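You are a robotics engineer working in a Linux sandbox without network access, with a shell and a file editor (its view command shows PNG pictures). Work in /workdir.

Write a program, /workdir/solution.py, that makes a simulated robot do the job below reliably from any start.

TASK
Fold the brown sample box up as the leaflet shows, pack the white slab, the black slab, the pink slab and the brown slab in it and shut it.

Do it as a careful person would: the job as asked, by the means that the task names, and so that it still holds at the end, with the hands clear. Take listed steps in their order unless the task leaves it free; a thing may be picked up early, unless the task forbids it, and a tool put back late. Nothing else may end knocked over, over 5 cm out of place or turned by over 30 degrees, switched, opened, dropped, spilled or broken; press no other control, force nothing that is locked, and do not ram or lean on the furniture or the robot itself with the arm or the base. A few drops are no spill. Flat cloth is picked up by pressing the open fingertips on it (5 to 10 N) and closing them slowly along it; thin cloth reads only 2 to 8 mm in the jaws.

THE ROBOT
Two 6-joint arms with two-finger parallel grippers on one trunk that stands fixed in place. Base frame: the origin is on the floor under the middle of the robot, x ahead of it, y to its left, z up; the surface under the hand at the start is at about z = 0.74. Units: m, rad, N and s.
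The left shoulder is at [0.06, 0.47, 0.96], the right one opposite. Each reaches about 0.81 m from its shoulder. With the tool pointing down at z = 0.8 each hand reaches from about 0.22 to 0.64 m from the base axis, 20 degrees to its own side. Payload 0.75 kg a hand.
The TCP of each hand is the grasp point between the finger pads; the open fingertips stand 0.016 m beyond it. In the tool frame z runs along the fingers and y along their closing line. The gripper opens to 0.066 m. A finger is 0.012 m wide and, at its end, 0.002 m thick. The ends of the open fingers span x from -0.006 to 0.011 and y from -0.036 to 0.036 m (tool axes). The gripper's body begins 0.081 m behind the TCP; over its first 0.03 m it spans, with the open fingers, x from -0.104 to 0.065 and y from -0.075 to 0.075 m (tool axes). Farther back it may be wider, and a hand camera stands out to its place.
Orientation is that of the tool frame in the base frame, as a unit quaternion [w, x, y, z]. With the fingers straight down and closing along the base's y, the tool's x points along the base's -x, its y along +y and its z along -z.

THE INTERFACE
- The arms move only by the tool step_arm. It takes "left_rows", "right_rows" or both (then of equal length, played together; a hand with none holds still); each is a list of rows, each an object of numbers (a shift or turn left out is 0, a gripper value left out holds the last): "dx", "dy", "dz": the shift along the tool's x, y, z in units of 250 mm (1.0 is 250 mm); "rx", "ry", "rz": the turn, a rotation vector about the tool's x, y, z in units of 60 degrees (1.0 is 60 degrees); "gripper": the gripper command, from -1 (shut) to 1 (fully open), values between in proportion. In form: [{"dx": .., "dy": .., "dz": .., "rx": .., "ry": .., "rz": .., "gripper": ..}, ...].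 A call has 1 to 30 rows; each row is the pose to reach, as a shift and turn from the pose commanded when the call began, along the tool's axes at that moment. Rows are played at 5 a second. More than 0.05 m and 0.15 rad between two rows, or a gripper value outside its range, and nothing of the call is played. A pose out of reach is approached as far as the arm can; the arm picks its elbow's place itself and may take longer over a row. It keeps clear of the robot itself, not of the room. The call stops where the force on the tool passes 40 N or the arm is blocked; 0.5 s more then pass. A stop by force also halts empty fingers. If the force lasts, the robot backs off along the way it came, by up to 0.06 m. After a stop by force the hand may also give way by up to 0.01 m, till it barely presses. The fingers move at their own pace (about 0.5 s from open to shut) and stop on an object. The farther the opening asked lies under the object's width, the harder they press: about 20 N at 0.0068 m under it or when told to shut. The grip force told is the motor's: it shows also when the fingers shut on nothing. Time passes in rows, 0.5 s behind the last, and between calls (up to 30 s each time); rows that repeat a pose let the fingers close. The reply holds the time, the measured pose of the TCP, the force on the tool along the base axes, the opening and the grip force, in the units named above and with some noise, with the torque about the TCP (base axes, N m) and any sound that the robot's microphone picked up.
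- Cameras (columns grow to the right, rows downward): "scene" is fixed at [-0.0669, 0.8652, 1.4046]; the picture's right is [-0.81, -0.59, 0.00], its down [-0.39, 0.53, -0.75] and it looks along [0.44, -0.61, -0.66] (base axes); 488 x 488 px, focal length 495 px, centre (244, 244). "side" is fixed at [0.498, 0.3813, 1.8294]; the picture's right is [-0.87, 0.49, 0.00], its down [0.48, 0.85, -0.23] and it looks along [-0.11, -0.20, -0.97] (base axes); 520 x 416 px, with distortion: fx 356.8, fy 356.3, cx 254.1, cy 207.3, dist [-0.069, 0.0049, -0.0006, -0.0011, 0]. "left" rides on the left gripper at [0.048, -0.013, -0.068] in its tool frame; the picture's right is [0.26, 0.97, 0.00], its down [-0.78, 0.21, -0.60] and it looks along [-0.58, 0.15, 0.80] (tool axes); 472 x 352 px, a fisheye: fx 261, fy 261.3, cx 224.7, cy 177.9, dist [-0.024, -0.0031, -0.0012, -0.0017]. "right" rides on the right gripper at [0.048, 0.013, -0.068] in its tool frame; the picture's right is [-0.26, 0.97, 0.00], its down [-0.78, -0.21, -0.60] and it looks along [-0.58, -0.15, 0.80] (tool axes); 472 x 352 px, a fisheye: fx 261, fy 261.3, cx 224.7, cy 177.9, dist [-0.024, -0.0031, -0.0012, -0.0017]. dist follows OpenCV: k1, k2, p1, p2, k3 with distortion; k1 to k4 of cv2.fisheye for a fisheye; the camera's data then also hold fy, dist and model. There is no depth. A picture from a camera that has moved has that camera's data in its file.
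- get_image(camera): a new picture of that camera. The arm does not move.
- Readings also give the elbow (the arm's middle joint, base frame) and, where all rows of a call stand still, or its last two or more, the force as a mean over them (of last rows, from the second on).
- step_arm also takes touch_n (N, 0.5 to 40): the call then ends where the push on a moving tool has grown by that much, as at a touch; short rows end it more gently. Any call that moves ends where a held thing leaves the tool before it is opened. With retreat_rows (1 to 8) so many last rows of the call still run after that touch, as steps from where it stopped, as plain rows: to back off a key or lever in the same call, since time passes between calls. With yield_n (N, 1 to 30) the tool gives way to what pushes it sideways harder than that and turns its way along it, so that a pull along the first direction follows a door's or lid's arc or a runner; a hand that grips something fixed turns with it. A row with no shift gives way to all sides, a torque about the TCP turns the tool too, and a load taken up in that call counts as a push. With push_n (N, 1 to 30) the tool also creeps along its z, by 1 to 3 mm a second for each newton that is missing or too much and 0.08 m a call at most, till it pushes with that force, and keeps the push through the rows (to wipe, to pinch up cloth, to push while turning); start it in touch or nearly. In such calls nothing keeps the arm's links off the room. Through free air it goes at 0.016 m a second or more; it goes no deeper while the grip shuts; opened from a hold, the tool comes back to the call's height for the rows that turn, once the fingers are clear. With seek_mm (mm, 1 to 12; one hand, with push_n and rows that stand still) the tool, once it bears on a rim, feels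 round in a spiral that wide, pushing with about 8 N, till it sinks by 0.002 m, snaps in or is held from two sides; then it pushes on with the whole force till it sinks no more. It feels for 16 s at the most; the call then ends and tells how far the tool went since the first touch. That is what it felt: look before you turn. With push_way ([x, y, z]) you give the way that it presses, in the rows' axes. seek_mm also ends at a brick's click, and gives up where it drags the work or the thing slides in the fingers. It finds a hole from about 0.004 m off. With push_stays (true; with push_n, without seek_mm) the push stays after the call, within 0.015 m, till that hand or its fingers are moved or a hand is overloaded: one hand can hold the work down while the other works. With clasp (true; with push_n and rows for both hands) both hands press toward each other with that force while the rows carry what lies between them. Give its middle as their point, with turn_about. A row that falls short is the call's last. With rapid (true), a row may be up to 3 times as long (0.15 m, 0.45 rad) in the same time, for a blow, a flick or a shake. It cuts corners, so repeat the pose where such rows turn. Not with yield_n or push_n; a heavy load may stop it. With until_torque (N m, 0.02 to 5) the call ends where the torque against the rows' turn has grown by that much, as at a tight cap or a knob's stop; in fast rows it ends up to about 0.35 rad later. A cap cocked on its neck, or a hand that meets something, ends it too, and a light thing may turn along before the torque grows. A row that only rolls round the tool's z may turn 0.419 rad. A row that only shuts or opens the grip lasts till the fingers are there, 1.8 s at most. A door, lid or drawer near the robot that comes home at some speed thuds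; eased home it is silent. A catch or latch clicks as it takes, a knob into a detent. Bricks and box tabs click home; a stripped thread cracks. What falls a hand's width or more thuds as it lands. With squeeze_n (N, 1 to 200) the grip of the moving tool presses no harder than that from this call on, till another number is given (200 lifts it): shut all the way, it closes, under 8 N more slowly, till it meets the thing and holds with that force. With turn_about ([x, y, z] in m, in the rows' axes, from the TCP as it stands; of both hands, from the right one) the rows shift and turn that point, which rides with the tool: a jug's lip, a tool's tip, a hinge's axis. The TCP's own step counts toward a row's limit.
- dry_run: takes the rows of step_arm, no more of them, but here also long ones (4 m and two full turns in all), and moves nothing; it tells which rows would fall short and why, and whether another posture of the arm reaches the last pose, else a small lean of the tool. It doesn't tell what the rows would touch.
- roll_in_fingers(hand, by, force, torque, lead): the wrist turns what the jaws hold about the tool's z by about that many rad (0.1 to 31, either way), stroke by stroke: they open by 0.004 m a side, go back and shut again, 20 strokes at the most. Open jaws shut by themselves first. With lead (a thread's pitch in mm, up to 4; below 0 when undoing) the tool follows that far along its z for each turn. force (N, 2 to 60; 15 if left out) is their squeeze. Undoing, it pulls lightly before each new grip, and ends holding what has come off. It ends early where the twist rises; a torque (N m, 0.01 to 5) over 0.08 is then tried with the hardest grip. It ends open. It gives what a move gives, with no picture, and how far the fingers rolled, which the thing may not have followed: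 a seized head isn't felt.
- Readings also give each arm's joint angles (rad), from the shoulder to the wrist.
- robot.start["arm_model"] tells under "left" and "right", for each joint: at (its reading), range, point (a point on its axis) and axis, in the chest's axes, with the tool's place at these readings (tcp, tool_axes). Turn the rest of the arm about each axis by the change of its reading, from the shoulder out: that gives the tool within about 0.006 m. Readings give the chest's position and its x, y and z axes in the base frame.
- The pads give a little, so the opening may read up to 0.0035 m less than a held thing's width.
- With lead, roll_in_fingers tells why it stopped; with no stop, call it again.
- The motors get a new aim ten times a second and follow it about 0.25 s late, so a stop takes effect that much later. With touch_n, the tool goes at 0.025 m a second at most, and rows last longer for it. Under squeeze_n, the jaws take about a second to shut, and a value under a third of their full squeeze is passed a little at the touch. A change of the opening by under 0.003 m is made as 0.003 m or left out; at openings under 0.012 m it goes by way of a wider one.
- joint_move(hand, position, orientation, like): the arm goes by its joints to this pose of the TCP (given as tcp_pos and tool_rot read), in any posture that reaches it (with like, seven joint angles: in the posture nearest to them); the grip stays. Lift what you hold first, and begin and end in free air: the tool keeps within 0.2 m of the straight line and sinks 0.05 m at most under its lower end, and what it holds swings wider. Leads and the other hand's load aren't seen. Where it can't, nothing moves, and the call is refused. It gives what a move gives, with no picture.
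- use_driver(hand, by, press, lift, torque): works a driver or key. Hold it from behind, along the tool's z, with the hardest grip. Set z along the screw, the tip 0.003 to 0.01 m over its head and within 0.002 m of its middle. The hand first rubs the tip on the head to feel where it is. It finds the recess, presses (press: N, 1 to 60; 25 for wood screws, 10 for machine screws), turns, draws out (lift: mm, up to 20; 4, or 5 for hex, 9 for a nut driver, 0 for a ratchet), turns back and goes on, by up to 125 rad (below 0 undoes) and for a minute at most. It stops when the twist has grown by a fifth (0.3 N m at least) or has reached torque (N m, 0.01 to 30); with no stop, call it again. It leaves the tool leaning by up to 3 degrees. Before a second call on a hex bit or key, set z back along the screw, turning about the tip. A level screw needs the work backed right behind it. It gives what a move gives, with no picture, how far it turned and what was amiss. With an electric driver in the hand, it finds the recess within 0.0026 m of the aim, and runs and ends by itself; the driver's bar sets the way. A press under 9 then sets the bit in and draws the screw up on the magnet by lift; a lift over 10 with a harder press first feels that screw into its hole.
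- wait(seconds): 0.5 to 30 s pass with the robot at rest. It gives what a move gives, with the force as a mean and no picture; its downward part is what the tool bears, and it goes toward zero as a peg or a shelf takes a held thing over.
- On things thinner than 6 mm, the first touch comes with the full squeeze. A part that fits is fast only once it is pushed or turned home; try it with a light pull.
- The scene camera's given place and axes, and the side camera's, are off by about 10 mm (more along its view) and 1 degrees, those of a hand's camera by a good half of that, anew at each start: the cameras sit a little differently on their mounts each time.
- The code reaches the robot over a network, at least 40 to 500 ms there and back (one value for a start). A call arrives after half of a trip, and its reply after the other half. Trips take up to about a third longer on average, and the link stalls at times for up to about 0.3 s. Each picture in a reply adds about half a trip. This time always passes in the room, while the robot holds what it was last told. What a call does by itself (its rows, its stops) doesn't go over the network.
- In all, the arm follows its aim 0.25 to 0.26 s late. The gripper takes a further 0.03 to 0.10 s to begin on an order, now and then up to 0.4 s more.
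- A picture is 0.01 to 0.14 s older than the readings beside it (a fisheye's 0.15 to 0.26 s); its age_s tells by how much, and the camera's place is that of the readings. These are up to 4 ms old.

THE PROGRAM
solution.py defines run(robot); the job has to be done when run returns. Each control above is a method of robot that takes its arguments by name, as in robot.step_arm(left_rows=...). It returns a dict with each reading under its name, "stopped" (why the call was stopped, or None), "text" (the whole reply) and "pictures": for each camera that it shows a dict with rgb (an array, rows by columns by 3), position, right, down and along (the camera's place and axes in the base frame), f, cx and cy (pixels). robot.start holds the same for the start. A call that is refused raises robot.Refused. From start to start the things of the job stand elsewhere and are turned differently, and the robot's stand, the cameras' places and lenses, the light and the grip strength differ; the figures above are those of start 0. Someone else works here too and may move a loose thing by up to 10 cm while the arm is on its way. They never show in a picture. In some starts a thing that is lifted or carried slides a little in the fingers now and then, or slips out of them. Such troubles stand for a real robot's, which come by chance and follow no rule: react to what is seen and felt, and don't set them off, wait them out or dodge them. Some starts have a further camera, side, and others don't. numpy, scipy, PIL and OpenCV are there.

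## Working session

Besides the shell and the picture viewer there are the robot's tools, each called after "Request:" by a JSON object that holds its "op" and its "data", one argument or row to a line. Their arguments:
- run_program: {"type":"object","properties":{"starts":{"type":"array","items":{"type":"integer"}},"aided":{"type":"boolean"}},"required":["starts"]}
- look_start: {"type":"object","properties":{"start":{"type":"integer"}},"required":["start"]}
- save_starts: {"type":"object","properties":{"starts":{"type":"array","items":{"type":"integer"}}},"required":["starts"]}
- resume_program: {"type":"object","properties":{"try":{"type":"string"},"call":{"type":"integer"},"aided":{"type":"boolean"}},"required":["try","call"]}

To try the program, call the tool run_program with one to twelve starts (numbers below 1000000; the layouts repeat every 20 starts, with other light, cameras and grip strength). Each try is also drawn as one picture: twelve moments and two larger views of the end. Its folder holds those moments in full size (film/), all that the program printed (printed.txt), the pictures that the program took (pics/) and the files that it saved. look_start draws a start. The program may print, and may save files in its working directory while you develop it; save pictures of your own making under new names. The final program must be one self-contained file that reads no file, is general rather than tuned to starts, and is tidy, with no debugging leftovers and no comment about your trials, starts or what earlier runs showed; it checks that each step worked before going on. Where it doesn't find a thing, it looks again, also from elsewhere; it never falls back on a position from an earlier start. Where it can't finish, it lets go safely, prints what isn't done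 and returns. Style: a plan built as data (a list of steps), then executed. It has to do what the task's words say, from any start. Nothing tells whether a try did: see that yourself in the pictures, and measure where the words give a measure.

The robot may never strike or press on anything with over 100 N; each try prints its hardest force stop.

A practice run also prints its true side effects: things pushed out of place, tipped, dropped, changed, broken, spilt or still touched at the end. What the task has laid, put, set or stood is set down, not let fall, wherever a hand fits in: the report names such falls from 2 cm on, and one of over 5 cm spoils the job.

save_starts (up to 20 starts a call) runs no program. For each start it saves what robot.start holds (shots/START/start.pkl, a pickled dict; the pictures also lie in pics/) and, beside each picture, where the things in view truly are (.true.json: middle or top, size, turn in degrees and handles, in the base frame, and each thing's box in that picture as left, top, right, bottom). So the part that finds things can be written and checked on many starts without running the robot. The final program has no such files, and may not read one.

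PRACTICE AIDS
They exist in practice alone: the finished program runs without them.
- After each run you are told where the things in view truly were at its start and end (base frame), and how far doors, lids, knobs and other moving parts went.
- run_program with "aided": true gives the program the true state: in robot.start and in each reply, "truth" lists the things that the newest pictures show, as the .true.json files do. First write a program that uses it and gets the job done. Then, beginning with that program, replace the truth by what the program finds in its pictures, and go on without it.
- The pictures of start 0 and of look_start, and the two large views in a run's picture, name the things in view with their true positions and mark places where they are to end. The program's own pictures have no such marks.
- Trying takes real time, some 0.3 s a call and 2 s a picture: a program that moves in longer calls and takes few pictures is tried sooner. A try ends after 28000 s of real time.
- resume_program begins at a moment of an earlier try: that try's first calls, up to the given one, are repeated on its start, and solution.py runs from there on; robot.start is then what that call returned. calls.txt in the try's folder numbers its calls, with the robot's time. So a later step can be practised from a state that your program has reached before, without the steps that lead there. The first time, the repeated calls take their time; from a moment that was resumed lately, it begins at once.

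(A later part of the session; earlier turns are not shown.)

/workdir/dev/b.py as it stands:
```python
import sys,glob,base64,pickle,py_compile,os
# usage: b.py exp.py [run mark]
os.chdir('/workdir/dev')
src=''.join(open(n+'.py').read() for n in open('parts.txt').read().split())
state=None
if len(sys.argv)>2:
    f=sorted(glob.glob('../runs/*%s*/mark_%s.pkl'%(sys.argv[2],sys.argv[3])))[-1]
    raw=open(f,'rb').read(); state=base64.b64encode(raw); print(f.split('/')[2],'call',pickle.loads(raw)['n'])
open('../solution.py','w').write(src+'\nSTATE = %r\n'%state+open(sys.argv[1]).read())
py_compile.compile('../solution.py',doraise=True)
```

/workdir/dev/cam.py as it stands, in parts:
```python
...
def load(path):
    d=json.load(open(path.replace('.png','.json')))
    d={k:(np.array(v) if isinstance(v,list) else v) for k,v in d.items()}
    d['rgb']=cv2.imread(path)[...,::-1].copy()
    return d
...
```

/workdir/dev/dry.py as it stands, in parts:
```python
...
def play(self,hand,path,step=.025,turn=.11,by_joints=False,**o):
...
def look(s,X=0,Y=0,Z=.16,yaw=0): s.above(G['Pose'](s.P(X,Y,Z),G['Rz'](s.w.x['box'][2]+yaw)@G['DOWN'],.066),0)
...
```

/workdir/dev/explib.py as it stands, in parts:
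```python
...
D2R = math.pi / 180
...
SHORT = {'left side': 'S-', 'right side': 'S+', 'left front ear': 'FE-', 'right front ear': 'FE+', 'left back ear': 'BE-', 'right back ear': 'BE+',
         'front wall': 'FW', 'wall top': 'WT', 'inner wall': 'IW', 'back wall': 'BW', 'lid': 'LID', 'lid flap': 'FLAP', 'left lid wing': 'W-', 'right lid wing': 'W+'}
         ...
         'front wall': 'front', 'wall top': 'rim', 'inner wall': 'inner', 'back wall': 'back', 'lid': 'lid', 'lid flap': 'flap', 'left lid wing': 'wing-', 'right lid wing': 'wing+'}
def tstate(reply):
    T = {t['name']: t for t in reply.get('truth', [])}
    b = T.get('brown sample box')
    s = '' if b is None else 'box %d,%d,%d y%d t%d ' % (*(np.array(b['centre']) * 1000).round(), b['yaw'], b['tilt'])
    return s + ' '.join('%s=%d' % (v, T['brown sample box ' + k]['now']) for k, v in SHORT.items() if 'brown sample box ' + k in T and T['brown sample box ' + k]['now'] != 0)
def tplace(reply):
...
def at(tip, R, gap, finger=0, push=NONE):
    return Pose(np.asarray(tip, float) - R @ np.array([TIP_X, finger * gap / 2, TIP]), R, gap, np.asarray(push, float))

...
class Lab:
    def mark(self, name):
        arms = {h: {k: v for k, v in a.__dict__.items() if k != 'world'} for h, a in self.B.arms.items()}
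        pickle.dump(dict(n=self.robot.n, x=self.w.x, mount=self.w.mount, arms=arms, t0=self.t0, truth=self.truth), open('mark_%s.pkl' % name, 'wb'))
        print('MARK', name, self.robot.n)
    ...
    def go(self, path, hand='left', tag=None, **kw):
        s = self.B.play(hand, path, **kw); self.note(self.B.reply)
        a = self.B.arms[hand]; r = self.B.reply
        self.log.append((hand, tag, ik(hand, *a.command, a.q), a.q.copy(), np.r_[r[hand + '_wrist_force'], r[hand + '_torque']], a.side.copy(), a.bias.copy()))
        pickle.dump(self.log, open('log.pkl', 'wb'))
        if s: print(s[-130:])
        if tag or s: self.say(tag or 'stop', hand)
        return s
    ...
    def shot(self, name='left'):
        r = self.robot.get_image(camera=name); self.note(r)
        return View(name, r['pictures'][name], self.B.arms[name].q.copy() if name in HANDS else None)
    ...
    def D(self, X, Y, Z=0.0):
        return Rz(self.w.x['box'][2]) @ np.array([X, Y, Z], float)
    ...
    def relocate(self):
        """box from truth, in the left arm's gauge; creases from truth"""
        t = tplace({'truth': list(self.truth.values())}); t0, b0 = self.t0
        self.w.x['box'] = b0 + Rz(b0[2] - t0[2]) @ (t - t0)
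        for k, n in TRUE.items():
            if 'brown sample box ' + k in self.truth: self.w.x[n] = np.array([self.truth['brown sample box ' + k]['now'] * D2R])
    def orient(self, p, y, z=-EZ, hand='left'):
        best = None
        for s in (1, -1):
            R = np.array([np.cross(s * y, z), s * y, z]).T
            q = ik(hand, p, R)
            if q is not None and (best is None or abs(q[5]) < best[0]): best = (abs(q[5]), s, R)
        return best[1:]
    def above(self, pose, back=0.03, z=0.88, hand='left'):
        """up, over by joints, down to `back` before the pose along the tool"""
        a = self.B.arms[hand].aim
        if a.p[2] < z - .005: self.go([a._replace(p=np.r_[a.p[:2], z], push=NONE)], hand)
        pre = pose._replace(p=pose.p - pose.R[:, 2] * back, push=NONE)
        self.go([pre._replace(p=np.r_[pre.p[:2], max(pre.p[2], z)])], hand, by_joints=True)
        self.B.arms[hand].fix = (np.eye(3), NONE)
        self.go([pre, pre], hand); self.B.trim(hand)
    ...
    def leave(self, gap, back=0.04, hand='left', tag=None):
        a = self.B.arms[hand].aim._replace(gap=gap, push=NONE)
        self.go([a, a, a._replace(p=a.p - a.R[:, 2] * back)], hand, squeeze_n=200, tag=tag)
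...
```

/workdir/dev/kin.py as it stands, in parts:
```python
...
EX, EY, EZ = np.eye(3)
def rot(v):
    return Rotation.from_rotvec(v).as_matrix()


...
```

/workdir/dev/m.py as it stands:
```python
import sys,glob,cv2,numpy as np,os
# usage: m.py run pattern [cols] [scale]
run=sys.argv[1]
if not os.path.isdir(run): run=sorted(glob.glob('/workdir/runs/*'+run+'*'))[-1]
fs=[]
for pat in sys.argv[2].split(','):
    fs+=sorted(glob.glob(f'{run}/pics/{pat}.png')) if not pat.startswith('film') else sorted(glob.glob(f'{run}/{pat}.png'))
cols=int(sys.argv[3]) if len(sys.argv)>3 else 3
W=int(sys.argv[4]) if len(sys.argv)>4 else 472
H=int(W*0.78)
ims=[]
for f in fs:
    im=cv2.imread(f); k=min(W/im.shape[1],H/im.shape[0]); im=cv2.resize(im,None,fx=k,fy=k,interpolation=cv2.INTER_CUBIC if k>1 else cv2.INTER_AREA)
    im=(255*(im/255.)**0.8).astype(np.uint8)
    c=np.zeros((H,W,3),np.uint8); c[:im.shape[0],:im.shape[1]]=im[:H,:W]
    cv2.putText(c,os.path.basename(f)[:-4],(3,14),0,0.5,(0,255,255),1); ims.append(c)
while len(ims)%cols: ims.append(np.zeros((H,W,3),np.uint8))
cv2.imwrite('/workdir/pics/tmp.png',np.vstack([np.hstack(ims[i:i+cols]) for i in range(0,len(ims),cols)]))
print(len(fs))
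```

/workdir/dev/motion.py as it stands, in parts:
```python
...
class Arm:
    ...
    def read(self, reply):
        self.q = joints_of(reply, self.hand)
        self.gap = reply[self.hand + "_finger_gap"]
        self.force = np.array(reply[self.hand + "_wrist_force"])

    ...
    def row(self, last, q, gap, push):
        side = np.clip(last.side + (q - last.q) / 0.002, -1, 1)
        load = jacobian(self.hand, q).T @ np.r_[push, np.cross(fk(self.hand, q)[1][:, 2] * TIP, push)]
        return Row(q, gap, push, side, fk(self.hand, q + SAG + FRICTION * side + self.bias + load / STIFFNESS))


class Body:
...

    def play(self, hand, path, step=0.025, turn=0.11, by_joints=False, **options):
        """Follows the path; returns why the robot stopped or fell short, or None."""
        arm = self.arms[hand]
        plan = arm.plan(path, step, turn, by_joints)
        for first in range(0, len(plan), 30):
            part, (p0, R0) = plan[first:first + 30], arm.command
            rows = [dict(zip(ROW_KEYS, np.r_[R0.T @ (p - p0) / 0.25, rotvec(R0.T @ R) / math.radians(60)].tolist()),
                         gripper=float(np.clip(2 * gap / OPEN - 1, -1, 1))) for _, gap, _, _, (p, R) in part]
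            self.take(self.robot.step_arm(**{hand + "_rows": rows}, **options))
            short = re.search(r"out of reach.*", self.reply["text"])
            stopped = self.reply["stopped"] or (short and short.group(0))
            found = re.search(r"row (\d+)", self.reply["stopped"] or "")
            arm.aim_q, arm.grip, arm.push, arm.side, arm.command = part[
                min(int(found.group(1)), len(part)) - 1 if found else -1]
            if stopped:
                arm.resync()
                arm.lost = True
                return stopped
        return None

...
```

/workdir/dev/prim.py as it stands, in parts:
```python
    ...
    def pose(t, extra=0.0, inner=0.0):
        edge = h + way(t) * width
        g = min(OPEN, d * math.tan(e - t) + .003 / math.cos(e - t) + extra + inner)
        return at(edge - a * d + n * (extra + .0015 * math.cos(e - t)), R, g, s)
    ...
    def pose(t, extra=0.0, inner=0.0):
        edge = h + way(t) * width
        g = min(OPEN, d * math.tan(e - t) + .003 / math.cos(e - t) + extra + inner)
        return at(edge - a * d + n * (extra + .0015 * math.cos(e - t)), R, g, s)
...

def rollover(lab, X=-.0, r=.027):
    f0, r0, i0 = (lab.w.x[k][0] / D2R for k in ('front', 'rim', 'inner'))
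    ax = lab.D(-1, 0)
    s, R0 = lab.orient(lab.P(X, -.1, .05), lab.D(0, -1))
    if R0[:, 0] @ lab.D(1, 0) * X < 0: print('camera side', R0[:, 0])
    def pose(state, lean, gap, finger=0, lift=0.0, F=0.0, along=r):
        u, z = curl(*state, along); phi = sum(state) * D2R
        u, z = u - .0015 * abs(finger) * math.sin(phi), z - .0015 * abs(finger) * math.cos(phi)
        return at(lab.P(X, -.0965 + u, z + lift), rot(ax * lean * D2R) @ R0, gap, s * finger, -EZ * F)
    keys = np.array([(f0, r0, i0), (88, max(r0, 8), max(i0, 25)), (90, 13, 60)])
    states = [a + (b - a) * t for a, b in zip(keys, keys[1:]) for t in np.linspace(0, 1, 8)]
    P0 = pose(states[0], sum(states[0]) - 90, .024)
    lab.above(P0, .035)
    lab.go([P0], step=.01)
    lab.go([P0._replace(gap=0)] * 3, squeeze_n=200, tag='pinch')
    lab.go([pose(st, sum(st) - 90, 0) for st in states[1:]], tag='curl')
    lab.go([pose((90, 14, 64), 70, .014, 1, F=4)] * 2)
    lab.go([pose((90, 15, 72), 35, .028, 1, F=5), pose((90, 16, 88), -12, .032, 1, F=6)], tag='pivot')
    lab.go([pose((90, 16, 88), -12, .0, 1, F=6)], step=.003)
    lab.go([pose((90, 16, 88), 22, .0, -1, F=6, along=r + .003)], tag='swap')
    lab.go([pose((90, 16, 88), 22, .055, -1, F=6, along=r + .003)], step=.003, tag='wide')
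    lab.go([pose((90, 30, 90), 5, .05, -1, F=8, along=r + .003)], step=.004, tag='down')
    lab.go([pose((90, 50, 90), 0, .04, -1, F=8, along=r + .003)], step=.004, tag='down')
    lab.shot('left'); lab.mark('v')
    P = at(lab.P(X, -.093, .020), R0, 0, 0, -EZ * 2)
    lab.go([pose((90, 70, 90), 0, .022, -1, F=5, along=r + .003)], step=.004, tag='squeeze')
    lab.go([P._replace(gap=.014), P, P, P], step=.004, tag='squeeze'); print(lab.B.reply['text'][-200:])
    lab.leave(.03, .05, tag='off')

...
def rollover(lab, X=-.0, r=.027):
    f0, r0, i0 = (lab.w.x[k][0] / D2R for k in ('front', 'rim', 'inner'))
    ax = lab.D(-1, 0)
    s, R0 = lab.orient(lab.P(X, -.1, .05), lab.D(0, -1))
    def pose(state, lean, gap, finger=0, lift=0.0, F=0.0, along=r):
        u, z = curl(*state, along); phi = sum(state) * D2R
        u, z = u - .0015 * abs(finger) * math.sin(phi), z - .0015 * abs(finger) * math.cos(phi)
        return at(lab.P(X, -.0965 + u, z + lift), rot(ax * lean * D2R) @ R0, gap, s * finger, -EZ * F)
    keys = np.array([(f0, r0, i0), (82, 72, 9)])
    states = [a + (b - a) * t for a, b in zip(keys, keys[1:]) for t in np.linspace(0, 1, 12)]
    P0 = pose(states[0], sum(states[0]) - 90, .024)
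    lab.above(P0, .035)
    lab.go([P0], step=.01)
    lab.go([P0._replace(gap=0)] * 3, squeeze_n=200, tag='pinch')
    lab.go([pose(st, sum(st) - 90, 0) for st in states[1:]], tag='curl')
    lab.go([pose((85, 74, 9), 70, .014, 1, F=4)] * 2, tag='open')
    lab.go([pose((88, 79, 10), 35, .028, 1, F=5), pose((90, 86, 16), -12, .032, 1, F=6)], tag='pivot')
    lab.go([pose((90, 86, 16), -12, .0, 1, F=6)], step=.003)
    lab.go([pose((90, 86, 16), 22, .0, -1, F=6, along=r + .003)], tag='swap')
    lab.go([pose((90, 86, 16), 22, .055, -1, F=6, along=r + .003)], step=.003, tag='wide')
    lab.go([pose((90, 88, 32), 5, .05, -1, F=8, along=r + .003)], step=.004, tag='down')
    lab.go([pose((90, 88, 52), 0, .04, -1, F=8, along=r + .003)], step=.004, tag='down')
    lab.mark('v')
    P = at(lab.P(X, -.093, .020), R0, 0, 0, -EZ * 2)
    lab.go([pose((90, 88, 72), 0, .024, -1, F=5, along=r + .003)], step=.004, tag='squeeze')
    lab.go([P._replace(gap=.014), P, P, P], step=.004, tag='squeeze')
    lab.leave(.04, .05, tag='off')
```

Request:
{"op": "resume_program", "data": {
  "try": "022_start11",
  "call": 184,
  "aided": true
}}

```text
start 11: the program ran to its end; ended at 490 s after 31 calls; force stops 0; side effects: none; picture: runs/025_start11/film.png
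truly, at the start (base frame, m): brown sample box middle [0.375, 0.269, 0.741], turned 1.0 degrees; white slab middle [0.456, -0.212, 0.759], turned 10.0 degrees; brown sample box inside top [0.375, 0.271, 0.743], turned 1.0 degrees; black slab middle [0.545, -0.199, 0.759], turned 5.0 degrees; pink slab middle [0.441, -0.108, 0.759], turned 7.0 degrees; brown slab middle [0.53, -0.095, 0.759], turned 12.0 degrees; sample job board middle [0.493, -0.154, 0.744], turned 8.0 degrees; brown sample box inner wall middle [0.379, 0.09, 0.741], turned to 0.0 degrees (shut 90.0, open 0.0); brown sample box front wall middle [0.378, 0.147, 0.741], turned to -0.0 degrees (shut 90.0, open 0.0); brown sample box left side middle [0.257, 0.266, 0.741], turned to 0.0 degrees (shut 90.0, open 0.0); brown sample box wall top middle [0.378, 0.118, 0.741], turned to -0.0 degrees (shut 90.0, open 0.0); brown sample box left front ear middle [0.261, 0.144, 0.741], turned to -0.0 degrees (shut 90.0, open 0.0); brown sample box right side middle [0.492, 0.272, 0.741], turned to 0.0 degrees (shut 90.0, open 0.0); brown sample box right front ear middle [0.495, 0.15, 0.741], turned to -0.0 degrees (shut 90.0, open 0.0); brown sample box back wall middle [0.371, 0.391, 0.741], turned to -0.0 degrees (shut 90.0, open 0.0); brown sample box left back ear middle [0.255, 0.388, 0.741], turned to 0.0 degrees (shut 90.0, open 0.0)
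truly, at the end (base frame, m): brown sample box middle [0.363, 0.398, 0.742], turned 0.0 degrees; white slab middle [0.456, -0.212, 0.759], turned 10.0 degrees; brown sample box inside top [0.363, 0.4, 0.743], turned 0.0 degrees; black slab middle [0.545, -0.199, 0.759], turned 5.0 degrees; pink slab middle [0.441, -0.108, 0.759], turned 7.0 degrees; brown slab middle [0.53, -0.095, 0.759], turned 12.0 degrees; brown sample box inner wall middle [0.363, 0.266, 0.805], turned to 1.4 degrees (shut 90.0, open 0.0); brown sample box wall top middle [0.363, 0.262, 0.777], turned to 57.8 degrees (shut 90.0, open 0.0); brown sample box left front ear middle [0.295, 0.3, 0.772], turned to 81.2 degrees (shut 90.0, open 0.0); brown sample box right front ear middle [0.428, 0.3, 0.77], turned to 81.0 degrees (shut 90.0, open 0.0); brown sample box front wall middle [0.363, 0.281, 0.758], turned to 39.4 degrees (shut 90.0, open 0.0); brown sample box left side middle [0.266, 0.398, 0.767], turned to 79.1 degrees (shut 90.0, open 0.0); brown sample box right side middle [0.457, 0.398, 0.767], turned to 83.7 degrees (shut 90.0, open 0.0); brown sample box left back ear middle [0.294, 0.495, 0.772], turned to 82.2 degrees (shut 90.0, open 0.0); brown sample box right back ear middle [0.429, 0.495, 0.77], turned to 82.6 degrees (shut 90.0, open 0.0); brown sample box back wall middle [0.363, 0.52, 0.742], turned to -0.1 degrees (shut 90.0, open 0.0)
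truly, parts that move: brown sample box inner wall turns from 90 (shut) to 0 (open) degrees: 0 at the start, 0 to 12 on the way, 1.4 at the end; brown sample box front wall turns from 90 (shut) to 0 (open) degrees: -0 at the start, -0 to 87.8 on the way, 39.4 at the end; brown sample box left side turns from 90 (shut) to 0 (open) degrees: 0 at the start, 0 to 90.5 on the way, 79.1 at the end; brown sample box wall top turns from 90 (shut) to 0 (open) degrees: -0 at the start, -0 to 105.3 on the way, 57.8 at the end; brown sample box left front ear turns from 90 (shut) to 0 (open) degrees: -0 at the start, -0 to 105.8 on the way, 81.2 at the end; brown sample box right side turns from 90 (shut) to 0 (open) degrees: 0 at the start, 0 to 89.7 on the way, 83.7 at the end; brown sample box right front ear turns from 90 (shut) to 0 (open) degrees: -0 at the start, -0 to 100.9 on the way, 81 at the end; brown sample box back wall turns from 90 (shut) to 0 (open) degrees: -0 at the start, -0.2 to 0.2 on the way, -0.1 at the end
 FE-=105 FE+=100 BE-=82 BE+=82 FW=86 WT=74 IW=0 FLAP=0 W-=1 W+=1 
rim      e[0 2 2] r[ 0.  -0.   0.6] F[-11   7   2] g2.0/33 | box 364,358,742 y-1 t0 S-=79 S+=83 FE-=81 FE+=82 BE-=82 BE+=82 FW=54 WT=40 IW=0 BW=0 FLAP=0 W-=1 W+=1 
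off      e[ 1  2 -1] r[ 0.5 -0.1  0. ] F[-1  0 -9] g20.0/0 | box 363,361,742 y-1 t0 S-=79 S+=83 FE-=81 FE+=81 BE-=82 BE+=82 FW=46 WT=37 IW=0 FLAP=0 W-=1 W+=1 
look     e[-3  2  2] r[ 0.1 -0.4 -0.1] F[12 -5 -4] g66.0/0 | box 363,361,742 y-1 t0 S-=79 S+=83 FE-=81 FE+=81 BE-=82 BE+=82 FW=46 WT=37 IW=0 FLAP=0 W-=1 W+=1 
MARK r 196
pinch    e[0 1 0] r[-0.1  0.  -0.2] F[-2  2  5] g1.8/33 | box 363,361,742 y-1 t0 S-=79 S+=83 FE-=81 FE+=81 BE-=82 BE+=82 FW=45 WT=37 IW=0 FLAP=0 W-=1 W+=1 
curl     e[5 2 2] r[ 0.5 -1.   0.4] F[-9 -2  9] g1.8/33 | box 366,360,742 y0 t0 S-=79 S+=81 FE-=100 FE+=95 BE-=82 BE+=82 FW=84 WT=65 IW=11 BW=0 FLAP=0 W-=1 W+=1 
open     e[5 3 0] r[ 0.9 -1.2  0.1] F[ 7  0 -4] g14.8/4 | box 366,360,741 y0 t0 S-=81 S+=83 FE-=101 FE+=97 BE-=82 BE+=82 FW=86 WT=68 IW=10 FLAP=0 W-=1 W+=1 
pivot    e[2 0 0] r[-0.  -0.2  0.5] F[-7  7  7] g32.2/0 | box 363,360,741 y0 t0 S-=90 S+=89 FE-=100 FE+=95 BE-=82 BE+=82 FW=87 WT=89 IW=12 FLAP=0 W-=1 W+=1 
swap     e[-1  2 -1] r[ 0.8  0.2 -0.5] F[ 3 -2  5] g0.0/26 | box 361,356,741 y0 t0 S-=89 S+=89 FE-=91 FE+=90 BE-=82 BE+=82 FW=87 WT=92 IW=8 FLAP=0 W-=1 W+=1 
wide     e[-2  1 -3] r[ 0.6  0.3 -0.6] F[-1  1 -8] g55.4/0 | box 362,352,741 y0 t0 S-=79 S+=83 FE-=82 FE+=85 BE-=82 BE+=82 FW=64 WT=68 IW=2 FLAP=0 W-=1 W+=1 
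down     e[ 0 -6  4] r[-0.6 -0.3 -0.4] F[-12   2  15] g50.8/2 | box 362,352,742 y0 t0 S-=87 S+=87 FE-=84 FE+=84 BE-=82 BE+=82 FW=44 WT=105 IW=5 FLAP=0 W-=1 W+=1 
down     e[-3  3 -4] r[ 0.5  0.7 -0.1] F[-9  7  3] g40.0/0 | box 361,396,742 y-1 t0 S-=79 S+=83 FE-=81 FE+=81 BE-=82 BE+=82 FW=37 WT=57 IW=1 BW=0 FLAP=0 W-=1 W+=1 
MARK v 208
squeeze  e[-1  2 -2] r[0.6 0.6 0.1] F[-8  6  5] g23.6/0 | box 361,400,742 y-1 t0 S-=79 S+=83 FE-=81 FE+=81 BE-=82 BE+=82 FW=39 WT=57 IW=1 BW=0 FLAP=0 W-=1 W+=1 
squeeze  e[2 1 3] r[ 0.2 -0.   0.3] F[-7  7 14] g13.2/33 | box 363,398,742 y0 t0 S-=79 S+=83 FE-=81 FE+=81 BE-=82 BE+=82 FW=39 WT=57 IW=1 BW=0 FLAP=0 W-=1 W+=1 
off      e[1 0 0] r[ 0.4 -0.   0.3] F[ 0  1 -9] g40.2/0 | box 363,398,742 y0 t0 S-=79 S+=83 FE-=81 FE+=81 BE-=82 BE+=82 FW=39 WT=57 IW=1 BW=0 FLAP=0 W-=1 W+=1 
look     e[-1  1  2] r[ 0.1 -0.1 -0.1] F[12 -6 -3] g65.6/0 | box 363,398,742 y0 t0 S-=79 S+=83 FE-=81 FE+=81 BE-=82 BE+=82 FW=39 WT=57 IW=1 BW=0 FLAP=0 W-=1 W+=1 
MARK h 215
```

```bash
cd /workdir; head -5 runs/025_start11/printed.txt | cut -c1-170; python3 dev/m.py 025 'film/0[4-9]*' 3 400
```

```text
pinch    e[-1  3 -4] r[0.3 0.2 0. ] F[  8 -12   0] g2.2/33 | box 365,362,742 y-2 t0 S-=76 S+=77 FE-=81 FE+=81 BE-=82 BE+=82 FW=43 WT=1 IW=1 FLAP=0 W-=1 W+=1 
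rim      e[-2  4 -2] r[ 1.4  0.3 -0.4] F[ 9 -5  0] g2.4/34 | box 364,357,742 y-2 t0 S-=75 S+=77 FE-=85 FE+=85 BE-=82 BE+=82 FW=75 WT=16 IW=1 FLAP=0 W-=1 W+=1 
rim      e[-1  2  1] r[ 1.3 -1.  -1.2] F[-13   1  22] g2.4/33 | box 364,350,741 y-3 t0 S-=80 S+=82 FE-=105 FE+=100 BE-=82 BE+=82 FW=86 WT=74 IW=0 FLAP=0 W-=1 W+=1 
rim      e[0 2 2] r[ 0.  -0.   0.6] F[-11   7   2] g2.0/33 | box 364,358,742 y-1 t0 S-=79 S+=83 FE-=81 FE+=82 BE-=82 BE+=82 FW=54 WT=40 IW=0 BW=0 FLAP=0 W-=1 W+=1 
off      e[ 1  2 -1] r[ 0.5 -0.1  0. ] F[-1  0 -9] g20.0/0 | box 363,361,742 y-1 t0 S-=79 S+=83 FE-=81 FE+=81 BE-=82 BE+=82 FW=46 WT=37 IW=0 FLAP=0 W-=1 W+=1 
6
```

View /workdir/pics/tmp.png

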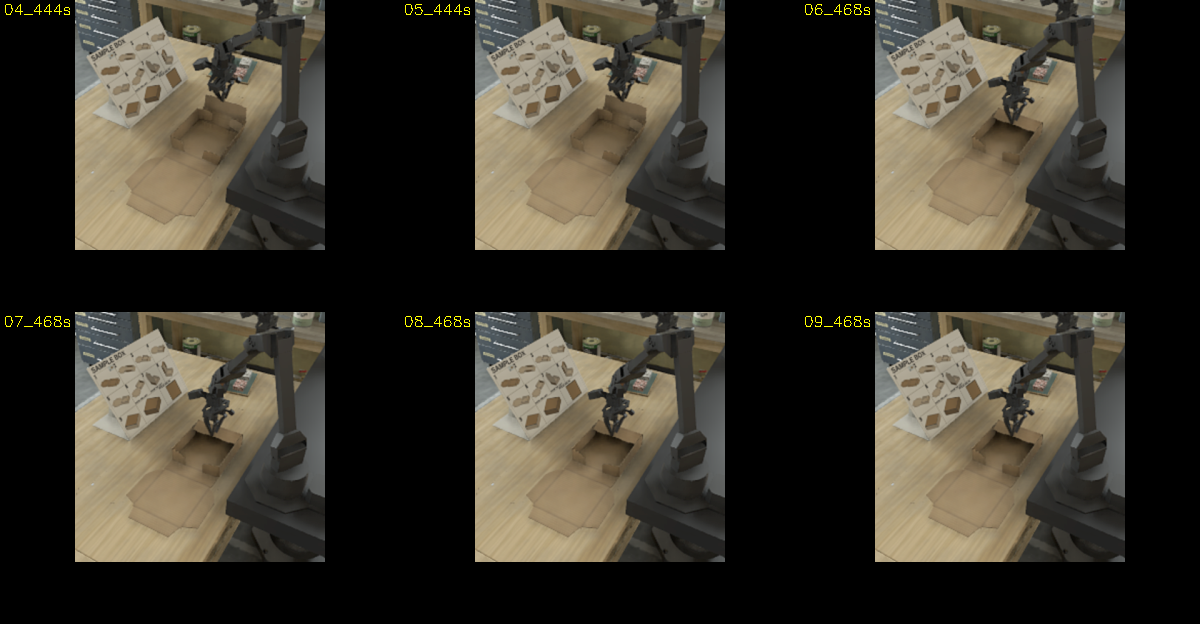

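```bash
cd /workdir/dev; python3 - <<'E'
s=open('motion.py').read()
s=s.replace("def play(self, hand, path, step=0.025, turn=0.11, by_joints=False, **options):","def play(self, hand, path, step=0.025, turn=0.11, by_joints=False, in_step=False, **options):")
s=s.replace("""        plan = arm.plan(path, step, turn, by_joints)
        for first""","""        plan = arm.plan(path, step, turn, by_joints)
        if in_step:
            plan = [row._replace(gap=gap) for row, gap in zip(plan + plan[-1:], [arm.grip] + [r.gap for r in plan])]
        for first""")
open('motion.py','w').write(s)
s=open('prim.py').read()
i=s.rindex("    lab.go([pose((85, 74, 9), 70, .014")
s=s[:i]+'''    kw = dict(in_step=True)
    lab.go([pose((85, 72, 9), 70, .014, 1, F=4)] * 2, tag='open')
    lab.go([pose((88, 79, 10), 35, .030, 1, F=6), pose((90, 86, 11), -15, .036, 1, F=8)], tag='pivot', **kw)
    lab.go([pose((90, 86, 11), -15, .013, 1, F=8)], step=.0018, tag='close', **kw)
    r2 = r + .013
    lab.go([pose((90, 86, 11), 7, .013, 1, F=8), pose((90, 87, 13), 20, .013, -1, F=7, along=r2)], tag='swap')
    lab.mark('u')
    lab.go([pose((90, 87, 13), 20, .058, -1, F=7, along=r2)], step=.0018, tag='wide', **kw)
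    lab.go([pose((90, 88, 28), 3, .050, -1, F=8, along=r2), pose((90, 88, 36), 0, .042, -1, F=8, along=r2)], step=.003, tag='down', **kw)
    lab.go([pose((90, 88, 52), 0, .032, -1, F=8, along=r2)], step=.003, tag='down', **kw)
    lab.mark('v')
    P = at(lab.P(X, -.093, .020), R0, 0, 0, -EZ * 2)
    lab.go([pose((90, 88, 72), 0, .02, -1, F=5, along=r2)], step=.003, tag='squeeze', **kw)
    lab.go([P._replace(gap=.014), P, P, P], step=.004, tag='squeeze')
    lab.leave(.04, .05, tag='off')
'''
s=s.replace("def rollover(lab, X=-.0, r=.027):\n    f0, r0, i0 = (lab.w.x[k][0] / D2R for k in ('front', 'rim', 'inner'))\n    ax = lab.D(-1, 0)\n    s, R0 = lab.orient(lab.P(X, -.1, .05), lab.D(0, -1))\n    def pose","def rollover(lab, X=-.0, r=.020):\n    f0, r0, i0 = (lab.w.x[k][0] / D2R for k in ('front', 'rim', 'inner'))\n    ax = lab.D(-1, 0)\n    s, R0 = lab.orient(lab.P(X, -.1, .05), lab.D(0, -1))\n    def pose")
s=s.replace("keys = np.array([(f0, r0, i0), (82, 72, 9)])","keys = np.array([(f0, r0, i0), (85, 68, 10)])").replace("lab.above(P0, .035)\n    lab.go([P0], step=.01)\n    lab.go([P0._replace(gap=0)] * 3, squeeze_n=200, tag='pinch')\n    lab.go([pose(st, sum(st) - 90, 0) for st in states[1:]], tag='curl')\n    kw","lab.above(P0, .045)\n    lab.go([P0], step=.01)\n    lab.go([P0._replace(gap=0)] * 3, squeeze_n=200, tag='pinch')\n    lab.go([pose(st, sum(st) - 90, 0) for st in states[1:]], tag='curl')\n    kw")
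open('prim.py','w').write(s)
E
cat > exp.py <<'E'
def run(robot):
    lab = Lab(robot)
    rollover(lab); lab.look(0, -.02); lab.mark('h')
E
python3 b.py exp.py 025 r && python3 dry.py | grep  '!'
```

```text
025_start11 call 196
```

Request:
{"op": "resume_program", "data": {
  "try": "025_start11",
  "call": 196,
  "aided": true
}}

```text
start 11: the program ran to its end; ended at 493 s after 19 calls; force stops 0; side effects: none; picture: runs/026_start11/film.png
truly, at the start (base frame, m): brown sample box middle [0.375, 0.269, 0.741], turned 1.0 degrees; white slab middle [0.456, -0.212, 0.759], turned 10.0 degrees; brown sample box inside top [0.375, 0.271, 0.743], turned 1.0 degrees; black slab middle [0.545, -0.199, 0.759], turned 5.0 degrees; pink slab middle [0.441, -0.108, 0.759], turned 7.0 degrees; brown slab middle [0.53, -0.095, 0.759], turned 12.0 degrees; sample job board middle [0.493, -0.154, 0.744], turned 8.0 degrees; brown sample box inner wall middle [0.379, 0.09, 0.741], turned to 0.0 degrees (shut 90.0, open 0.0); brown sample box front wall middle [0.378, 0.147, 0.741], turned to -0.0 degrees (shut 90.0, open 0.0); brown sample box left side middle [0.257, 0.266, 0.741], turned to 0.0 degrees (shut 90.0, open 0.0); brown sample box wall top middle [0.378, 0.118, 0.741], turned to -0.0 degrees (shut 90.0, open 0.0); brown sample box left front ear middle [0.261, 0.144, 0.741], turned to -0.0 degrees (shut 90.0, open 0.0); brown sample box right side middle [0.492, 0.272, 0.741], turned to 0.0 degrees (shut 90.0, open 0.0); brown sample box right front ear middle [0.495, 0.15, 0.741], turned to -0.0 degrees (shut 90.0, open 0.0); brown sample box back wall middle [0.371, 0.391, 0.741], turned to -0.0 degrees (shut 90.0, open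 0.0); brown sample box left back ear middle [0.255, 0.388, 0.741], turned to 0.0 degrees (shut 90.0, open 0.0)
truly, at the end (base frame, m): brown sample box middle [0.364, 0.353, 0.742], turned 0.0 degrees; white slab middle [0.456, -0.212, 0.759], turned 10.0 degrees; brown sample box inside top [0.364, 0.355, 0.743], turned 0.0 degrees; black slab middle [0.545, -0.199, 0.759], turned 5.0 degrees; pink slab middle [0.441, -0.108, 0.759], turned 7.0 degrees; brown slab middle [0.53, -0.095, 0.759], turned 12.0 degrees; brown sample box inner wall middle [0.364, 0.245, 0.803], turned to 33.7 degrees (shut 90.0, open 0.0); brown sample box wall top middle [0.364, 0.225, 0.784], turned to 56.9 degrees (shut 90.0, open 0.0); brown sample box left side middle [0.268, 0.353, 0.767], turned to 79.2 degrees (shut 90.0, open 0.0); brown sample box right side middle [0.458, 0.353, 0.767], turned to 83.7 degrees (shut 90.0, open 0.0); brown sample box left front ear middle [0.296, 0.256, 0.772], turned to 81.5 degrees (shut 90.0, open 0.0); brown sample box right front ear middle [0.429, 0.256, 0.77], turned to 82.0 degrees (shut 90.0, open 0.0); brown sample box front wall middle [0.364, 0.24, 0.761], turned to 50.2 degrees (shut 90.0, open 0.0); brown sample box left back ear middle [0.296, 0.45, 0.772], turned to 82.2 degrees (shut 90.0, open 0.0); brown sample box right back ear middle [0.431, 0.45, 0.77], turned to 82.5 degrees (shut 90.0, open 0.0); brown sample box back wall middle [0.365, 0.475, 0.742], turned to -0.0 degrees (shut 90.0, open 0.0)
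truly, parts that move: brown sample box inner wall turns from 90 (shut) to 0 (open) degrees: 0 at the start, 0 to 63.8 on the way, 33.7 at the end; brown sample box front wall turns from 90 (shut) to 0 (open) degrees: -0 at the start, -0 to 88.9 on the way, 50.2 at the end; brown sample box left side turns from 90 (shut) to 0 (open) degrees: 0 at the start, 0 to 90.1 on the way, 79.2 at the end; brown sample box wall top turns from 90 (shut) to 0 (open) degrees: -0 at the start, -0 to 97.5 on the way, 56.9 at the end; brown sample box left front ear turns from 90 (shut) to 0 (open) degrees: -0 at the start, -0 to 105.8 on the way, 81.5 at the end; brown sample box right side turns from 90 (shut) to 0 (open) degrees: 0 at the start, 0 to 90 on the way, 83.7 at the end; brown sample box right front ear turns from 90 (shut) to 0 (open) degrees: -0 at the start, -0 to 100.9 on the way, 82 at the end; brown sample box back wall turns from 90 (shut) to 0 (open) degrees: -0 at the start, -0 to 3.8 on the way, -0 at the end
pinch    e[ 1  1 -1] r[ 0.4  0.1 -0. ] F[ 1 -1  5] g1.8/33 | box 362,362,742 y-1 t0 S-=79 S+=83 FE-=81 FE+=81 BE-=82 BE+=82 FW=45 WT=37 IW=0 FLAP=0 W-=1 W+=1 
curl     e[5 2 0] r[ 0.6 -1.   0.7] F[-8 -2  8] g1.8/33 | box 365,362,742 y1 t0 S-=79 S+=81 FE-=101 FE+=96 BE-=82 BE+=82 FW=85 WT=64 IW=11 FLAP=0 W-=1 W+=1 
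open     e[5 3 1] r[ 0.9 -0.8  0.4] F[ 7  2 -2] g14.8/3 | box 365,363,741 y1 t0 S-=80 S+=82 FE-=98 FE+=93 BE-=82 BE+=82 FW=85 WT=66 IW=9 FLAP=0 W-=1 W+=1 
pivot    e[ 3 -2  0] r[-0.5 -0.2  0.7] F[-5  7  9] g35.8/0 | box 362,363,741 y0 t0 S-=89 S+=89 FE-=98 FE+=92 BE-=82 BE+=82 FW=84 WT=89 IW=11 FLAP=0 W-=1 W+=1 
close    e[ 1  0 -1] r[-0.   0.3  0.9] F[-5  7  8] g12.0/0 | box 360,363,742 y0 t0 S-=90 S+=89 FE-=94 FE+=89 BE-=82 BE+=82 FW=85 WT=92 IW=8 FLAP=0 W-=1 W+=1 
swap     e[-1  3 -3] r[ 1.1  0.1 -0.7] F[ 5 -2  5] g12.4/0 | box 359,363,741 y0 t0 S-=90 S+=90 FE-=90 FE+=90 BE-=82 BE+=82 FW=86 WT=94 IW=9 FLAP=0 W-=1 W+=1 
MARK u 205
wide     e[-1  3 -3] r[ 1.2  0.2 -0.8] F[-3  3 -6] g57.6/0 | box 360,357,742 y0 t0 S-=89 S+=89 FE-=89 FE+=89 BE-=82 BE+=82 FW=86 WT=94 IW=8 FLAP=0 W-=1 W+=1 
down     e[-1 -1 -2] r[0.1 0.4 0.1] F[-10   6   8] g42.6/2 | box 359,355,741 y0 t0 S-=90 S+=90 FE-=90 FE+=89 BE-=82 BE+=82 FW=88 WT=97 IW=21 FLAP=0 W-=1 W+=1 
stopped in row 4 (left hand): the held thing left the tool; the commanded pose is now the measured one
down     e[0 0 0] r[0. 0. 0.] F[0 0 1] g33.2/2 | box 360,358,741 y0 t0 S-=90 S+=90 FE-=89 FE+=89 BE-=82 BE+=82 FW=88 WT=96 IW=38 FLAP=0 W-=1 W+=1 
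MARK v 208
stopped in row 3 (left hand): the held thing left the tool; the commanded pose is now the measured one
squeeze  e[0 0 0] r[0. 0. 0.] F[0 0 2] g18.8/4 | box 361,363,741 y0 t0 S-=90 S+=90 FE-=89 FE+=89 BE-=82 BE+=82 FW=88 WT=97 IW=62 FLAP=0 W-=1 W+=1 
squeeze  e[3 1 6] r[-0.2 -0.7  0.1] F[-7  8 12] g17.8/32 | box 364,357,741 y0 t0 S-=90 S+=90 FE-=89 FE+=89 BE-=82 BE+=82 FW=88 WT=96 IW=63 FLAP=0 W-=1 W+=1 
off      e[ 3 -1  5] r[-0.3 -0.3  0.3] F[ -1   0 -10] g40.0/1 | box 364,347,756 y0 t7 S-=87 S+=87 FE-=88 FE+=88 BE-=82 BE+=82 FW=78 WT=69 IW=40 BW=3 FLAP=0 W-=1 W+=1 
look     e[0 0 0] r[0. 0. 0.] F[11 -6 -4] g65.6/0 | box 364,353,742 y0 t0 S-=79 S+=83 FE-=81 FE+=82 BE-=82 BE+=82 FW=50 WT=56 IW=33 FLAP=0 W-=1 W+=1 
MARK h 215
```

```bash
cd /workdir; tail -12 runs/026_start11/calls.txt | cut -c1-200; python3 - <<'E'
import pickle
d=pickle.load(open('/workdir/runs/026_start11/mark_v.pkl','rb'))
for k,t in d['truth'].items():
    if 'box' in k: print({a:b for a,b in t.items() if a not in('box','name')},k[16:])
E
```

```text
204 470.3 s step_arm
205 472.7 s step_arm
206 476.4 s step_arm
207 479.2 s step_arm
208 481.4 s step_arm
209 483.6 s step_arm
210 485.8 s step_arm
211 487.7 s step_arm
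212 489.3 s step_arm
213 490.7 s step_arm
214 492.1 s step_arm
215 492.6 s get_image
{'centre': [0.36, 0.358, 0.741], 'size': [0.183, 0.193, 0.003], 'yaw': 0.0, 'tilt': 0, 'foot_top_z': [0.74, 0.743]} 
{'top': [0.36, 0.36, 0.743], 'size': [0.156, 0.156], 'yaw': 0.0}  inside
{'centre': [0.36, 0.285, 0.774], 'handles': [[0.36, 0.297, 0.762]], 'moves': 'turns', 'axis': [-1.0, 0.01, 0.0], 'pivot': [0.36, 0.267, 0.792], 'now': 38.6, 'shut_open': [90.0, 0.0]}  inner wall
{'centre': [0.36, 0.261, 0.767], 'moves': 'turns', 'axis': [-1.0, 0.01, 0.0], 'pivot': [0.36, 0.261, 0.741], 'now': 88.9, 'shut_open': [90.0, 0.0]}  front wall
{'centre': [0.269, 0.358, 0.767], 'moves': 'turns', 'axis': [0.01, 1.0, 0.0], 'pivot': [0.269, 0.358, 0.741], 'now': 90.0, 'shut_open': [90.0, 0.0]}  left side
{'centre': [0.36, 0.264, 0.792], 'moves': 'turns', 'axis': [-1.0, 0.01, 0.0], 'pivot': [0.36, 0.26, 0.792], 'now': 96.9, 'shut_open': [90.0, 0.0]}  wall top
{'centre': [0.297, 0.265, 0.767], 'handles': [[0.32, 0.264, 0.757]], 'moves': 'turns', 'axis': [0.0, 0.0, 1.0], 'pivot': [0.268, 0.265, 0.768], 'now': 89.6, 'shut_open': [90.0, 0.0]}  left front ear
{'centre': [0.452, 0.357, 0.767], 'moves': 'turns', 'axis': [-0.01, -1.0, 0.0], 'pivot': [0.452, 0.357, 0.741], 'now': 90.0, 'shut_open': [90.0, 0.0]}  right side
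{'centre': [0.422, 0.264, 0.767], 'handles': [[0.399, 0.264, 0.763]], 'moves': 'turns', 'axis': [0.0, 0.0, -1.0], 'pivot': [0.451, 0.264, 0.768], 'now': 89.6, 'shut_open': [90.0, 0.0]}  right front ear
{'centre': [0.361, 0.48, 0.741], 'moves': 'turns', 'axis': [1.0, -0.01, 0.0], 'pivot': [0.361, 0.454, 0.741], 'now': 0.0, 'shut_open': [90.0, 0.0]}  back wall
{'centre': [0.297, 0.455, 0.767], 'handles': [[0.319, 0.458, 0.757]], 'moves': 'turns', 'axis': [0.0, 0.0, -1.0], 'pivot': [0.269, 0.452, 0.768], 'now': 82.3, 'shut_open': [90.0, 0.0]}  left back ear
{'centre': [0.424, 0.454, 0.767], 'handles': [[0.402, 0.457, 0.763]], 'moves': 'turns', 'axis': [0.0, 0.0, 1.0], 'pivot': [0.452, 0.451, 0.768], 'now': 82.6, 'shut_open': [90.0, 0.0]}  right back ear
{'centre': [0.385, 0.56, 0.741], 'moves': 'turns', 'axis': [1.0, 0.1, 0.0], 'pivot': [0.394, 0.469, 0.741], 'now': 0.0, 'shut_open': [90.0, 0.0]}  lid
{'centre': [0.279, 0.553, 0.742], 'handles': [[0.263, 0.564, 0.742]], 'moves': 'turns', 'axis': [-0.1, 1.0, 0.0], 'pivot': [0.299, 0.552, 0.741], 'now': 1.1, 'shut_open': [90.0, 0.0]}  left lid wing
{'centre': [0.492, 0.574, 0.742], 'handles': [[0.505, 0.587, 0.742]], 'moves': 'turns', 'axis': [0.1, -1.0, 0.0], 'pivot': [0.472, 0.569, 0.741], 'now': 1.1, 'shut_open': [90.0, 0.0]}  right lid wing
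{'centre': [0.39, 0.679, 0.742], 'handles': [[0.39, 0.693, 0.742]], 'moves': 'turns', 'axis': [1.0, 0.03, 0.0], 'pivot': [0.391, 0.658, 0.742], 'now': 0.1, 'shut_open': [90.0, 0.0]}  lid flap
{'centre': [0.74, 0.236, 0.873], 'size': [0.42, 0.193, 0.265], 'yaw': -92.0, 'tilt': 0, 'foot_top_z': [0.74, 1.005]} 
```

```bash
cd /workdir; python3 - <<'E'
import json,glob,numpy as np
from collections import defaultdict
A=defaultdict(list)
for n in range(20):
    T={}
    for f in glob.glob(f'shots/{n}/pics/*.true.json'):
        d=json.load(open(f)); d=d if isinstance(d,list) else d.get('things',d)
        for t in d: T[t['name']]=t
    b='brown sample box '
    if b+'lid flap' not in T or b+'inner wall' not in T: continue
    y=np.array(T[b+'lid flap']['centre'])-T[b+'inner wall']['centre']; y[2]=0; y/=np.linalg.norm(y); x=np.cross(y,[0,0,1]); R=np.array([x,y,[0,0,1]])
    o=(np.array(T[b+'left side']['centre'])+T[b+'right side']['centre'])/2; o[2]=.74
    for k,t in T.items():
        if k.startswith(b):
            for f in('centre','pivot'):
                if f in t: A[k[17:],f].append(R@(t[f]-o))
            if 'handles' in t: A[k[17:],'h'].append(R@(t['handles'][0]-o))
for k in sorted(A): print(k,(np.mean(A[k],0)*1000).round(2),len(A[k]))
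E
```

```text
(no output)
```

```bash
cd /workdir; ls shots/3 shots/3/* | head -20; python3 - <<'E'
import json,glob,numpy as np
from collections import defaultdict
A=defaultdict(list)
for n in range(20):
    T={}
    for f in glob.glob(f'shots/{n}/**/*.true.json',recursive=True):
        d=json.load(open(f))
        if isinstance(d,dict): d=[v for v in d.values() if isinstance(v,list) and v and isinstance(v[0],dict)][0]
        for t in d: T[t['name']]=t
    b='brown sample box '
    if n==0: print(list(T))
    if b+'lid flap' not in T or b+'inner wall' not in T: continue
    y=np.array(T[b+'lid flap']['centre'])-T[b+'inner wall']['centre']; y[2]=0; y/=np.linalg.norm(y); x=np.cross(y,[0,0,1]); R=np.array([x,y,[0,0,1]])
    o=(np.array(T[b+'left side']['centre'])+T[b+'right side']['centre'])/2; o[2]=.74
    for k,t in T.items():
        if k.startswith(b):
            for f in('centre','pivot'):
                if f in t: A[k[17:],f].append(R@(t[f]-o))
            if 'handles' in t: A[k[17:],'h'].append(R@(t['handles'][0]-o))
for k in sorted(A): print(k,(np.mean(A[k],0)*1000).round(2),len(A[k]))
E
```

```text
shots/3/start.pkl

shots/3:
pics
start.pkl

shots/3/pics:
000_left.json
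000_left.png
000_left.true.json
000_right.json
000_right.png
000_right.true.json
000_scene.json
000_scene.png
000_scene.true.json
000_side.json
000_side.png
000_side.true.json
['brown sample box', 'white slab', 'brown sample box inside', 'black slab', 'pink slab', 'brown slab', 'brown sample box left front ear', 'sample job board', 'brown sample box wall top', 'brown sample box front wall', 'brown sample box inner wall', 'brown sample box left side', 'brown sample box right front ear', 'brown sample box left back ear', 'brown sample box right side', 'brown sample box back wall']
```

```bash
cd /workdir; cat > /tmp/g.py <<'E'
import json,glob,numpy as np
from collections import defaultdict
A=defaultdict(list)
for n in range(20):
    T={}
    for f in glob.glob(f'shots/{n}/**/*.true.json',recursive=True):
        d=json.load(open(f))
        if isinstance(d,dict): d=[v for v in d.values() if isinstance(v,list) and v and isinstance(v[0],dict)][0]
        for t in d: T[t['name']]=t
    b='brown sample box '
    try:
        y=np.array(T[b+'back wall']['centre'])-T[b+'inner wall']['centre']; y[2]=0; y/=np.linalg.norm(y); x=np.cross(y,[0,0,1]); R=np.array([x,y,[0,0,1]])
        o=(np.array(T[b+'left side']['centre'])+T[b+'right side']['centre'])/2; o[2]=.74
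    except KeyError: continue
    for k,t in T.items():
        if k.startswith(b):
            for f in('centre','pivot'):
                if f in t: A[k[17:],f].append(R@(t[f]-o))
            if 'handles' in t: A[k[17:],'h'].append(R@(t['handles'][0]-o))
for k in sorted(A): print(k,(np.mean(A[k],0)*1000).round(2),len(A[k]))
E
python3 /tmp/g.py
```

```text
('back wall', 'centre') [-6.0000e-02  1.2221e+02  1.0000e+00] 18
('back wall', 'pivot') [5.000e-02 9.658e+01 1.000e+00] 18
('front wall', 'centre') [-4.0000e-02 -1.2218e+02  1.0000e+00] 18
('front wall', 'pivot') [-1.000e-02 -9.644e+01  1.000e+00] 18
('inner wall', 'centre') [-6.0000e-02 -1.7957e+02  1.0000e+00] 18
('inner wall', 'h') [ 1.0000e-02 -1.9672e+02  1.0000e+00] 18
('inner wall', 'pivot') [ 1.0000e-02 -1.5437e+02  1.0000e+00] 18
('left back ear', 'centre') [-117.04  121.85    1.  ] 14
('left back ear', 'h') [-107.05  143.67    1.  ] 14
('left back ear', 'pivot') [-117.81   93.1     1.  ] 14
('left front ear', 'centre') [-116.94 -122.49    1.  ] 18
('left front ear', 'h') [-106.75 -145.27    1.  ] 18
('left front ear', 'pivot') [-117.81  -93.26    1.  ] 18
('left side', 'centre') [-1.1713e+02 -9.0000e-02  1.0000e+00] 18
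('left side', 'pivot') [-9.155e+01 -1.000e-02  1.000e+00] 18
('right back ear', 'centre') [117.02 121.67   1.  ] 5
('right back ear', 'h') [112.8  143.52   1.  ] 5
('right back ear', 'pivot') [118.05  93.24   1.  ] 5
('right front ear', 'centre') [ 117.09 -122.48    1.  ] 18
('right front ear', 'h') [ 112.78 -145.28    1.  ] 18
('right front ear', 'pivot') [117.66 -93.2    1.  ] 18
('right side', 'centre') [1.1713e+02 9.0000e-02 1.0000e+00] 18
('right side', 'pivot') [9.137e+01 5.000e-02 1.000e+00] 18
('wall top', 'centre') [-1.0000e-01 -1.5121e+02  1.0000e+00] 18
('wall top', 'pivot') [-7.0000e-02 -1.4758e+02  1.0000e+00] 18
```

```bash
cd /workdir/dev
python3 - <<'E'
s=open('explib.py').read()
s=s.replace("""    return s + ' '.join('%s=%d' % (v, T['brown sample box ' + k]['now']) for k, v in SHORT.items() if 'brown sample box ' + k in T and T['brown sample box ' + k]['now'] != 0)""",
"""    return s + ' '.join('%s=%.0f' % (v, T['brown sample box ' + k]['now']) for k, v in SHORT.items() if 'brown sample box ' + k in T and abs(T['brown sample box ' + k]['now']) > 1.5 and (SHOW is None or v in SHOW))""")
s=s.replace("def tstate(reply):","SHOW = None\ndef tstate(reply):")
open('explib.py','w').write(s)
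E
cat > exp.py <<'E'
SHOW = ('FW', 'WT', 'IW', 'FE-', 'S-')
def run(robot):
    lab = Lab(robot); lab.relocate()
    ax = lab.D(-1, 0)
    s, R0 = lab.orient(lab.P(0, -.1, .05), lab.D(0, -1))
    def pose(z, lean, gap, F=0.0):
        "outer fingertip on the front wall"
        return at(lab.P(0, -.098, z), rot(ax * lean * D2R) @ R0, gap, s, -EZ * F)
    def go(tag, *ps, g=None):
        for _ in range(3):
            if not lab.go([p if g is None else p._replace(gap=g) for p in ps], step=.003, turn=.04, tag=tag): break
    go('low', pose(.028, 0, .028), pose(.016, 0, .026))
    go('sq', pose(.016, 0, .022), pose(.016, 0, .022), g=0)
    lab.shot('left')
    go('roll', pose(.017, -6, .02), g=0)
    go('roll', pose(.018, -12, .016), g=0)
    go('roll', pose(.019, -18, .014), g=0)
    go('back', pose(.018, -6, .012), g=0)
    go('back', pose(.016, 0, .010, 5), g=0)
    go('over', pose(.016, 8, .010, 8), g=0)
    go('back', pose(.016, 0, .010, 5), g=0)
    lab.shot('left')
    lab.leave(.05, .05, tag='off')
E
python3 b.py exp.py 026 v
```

```text
026_start11 call 208
```

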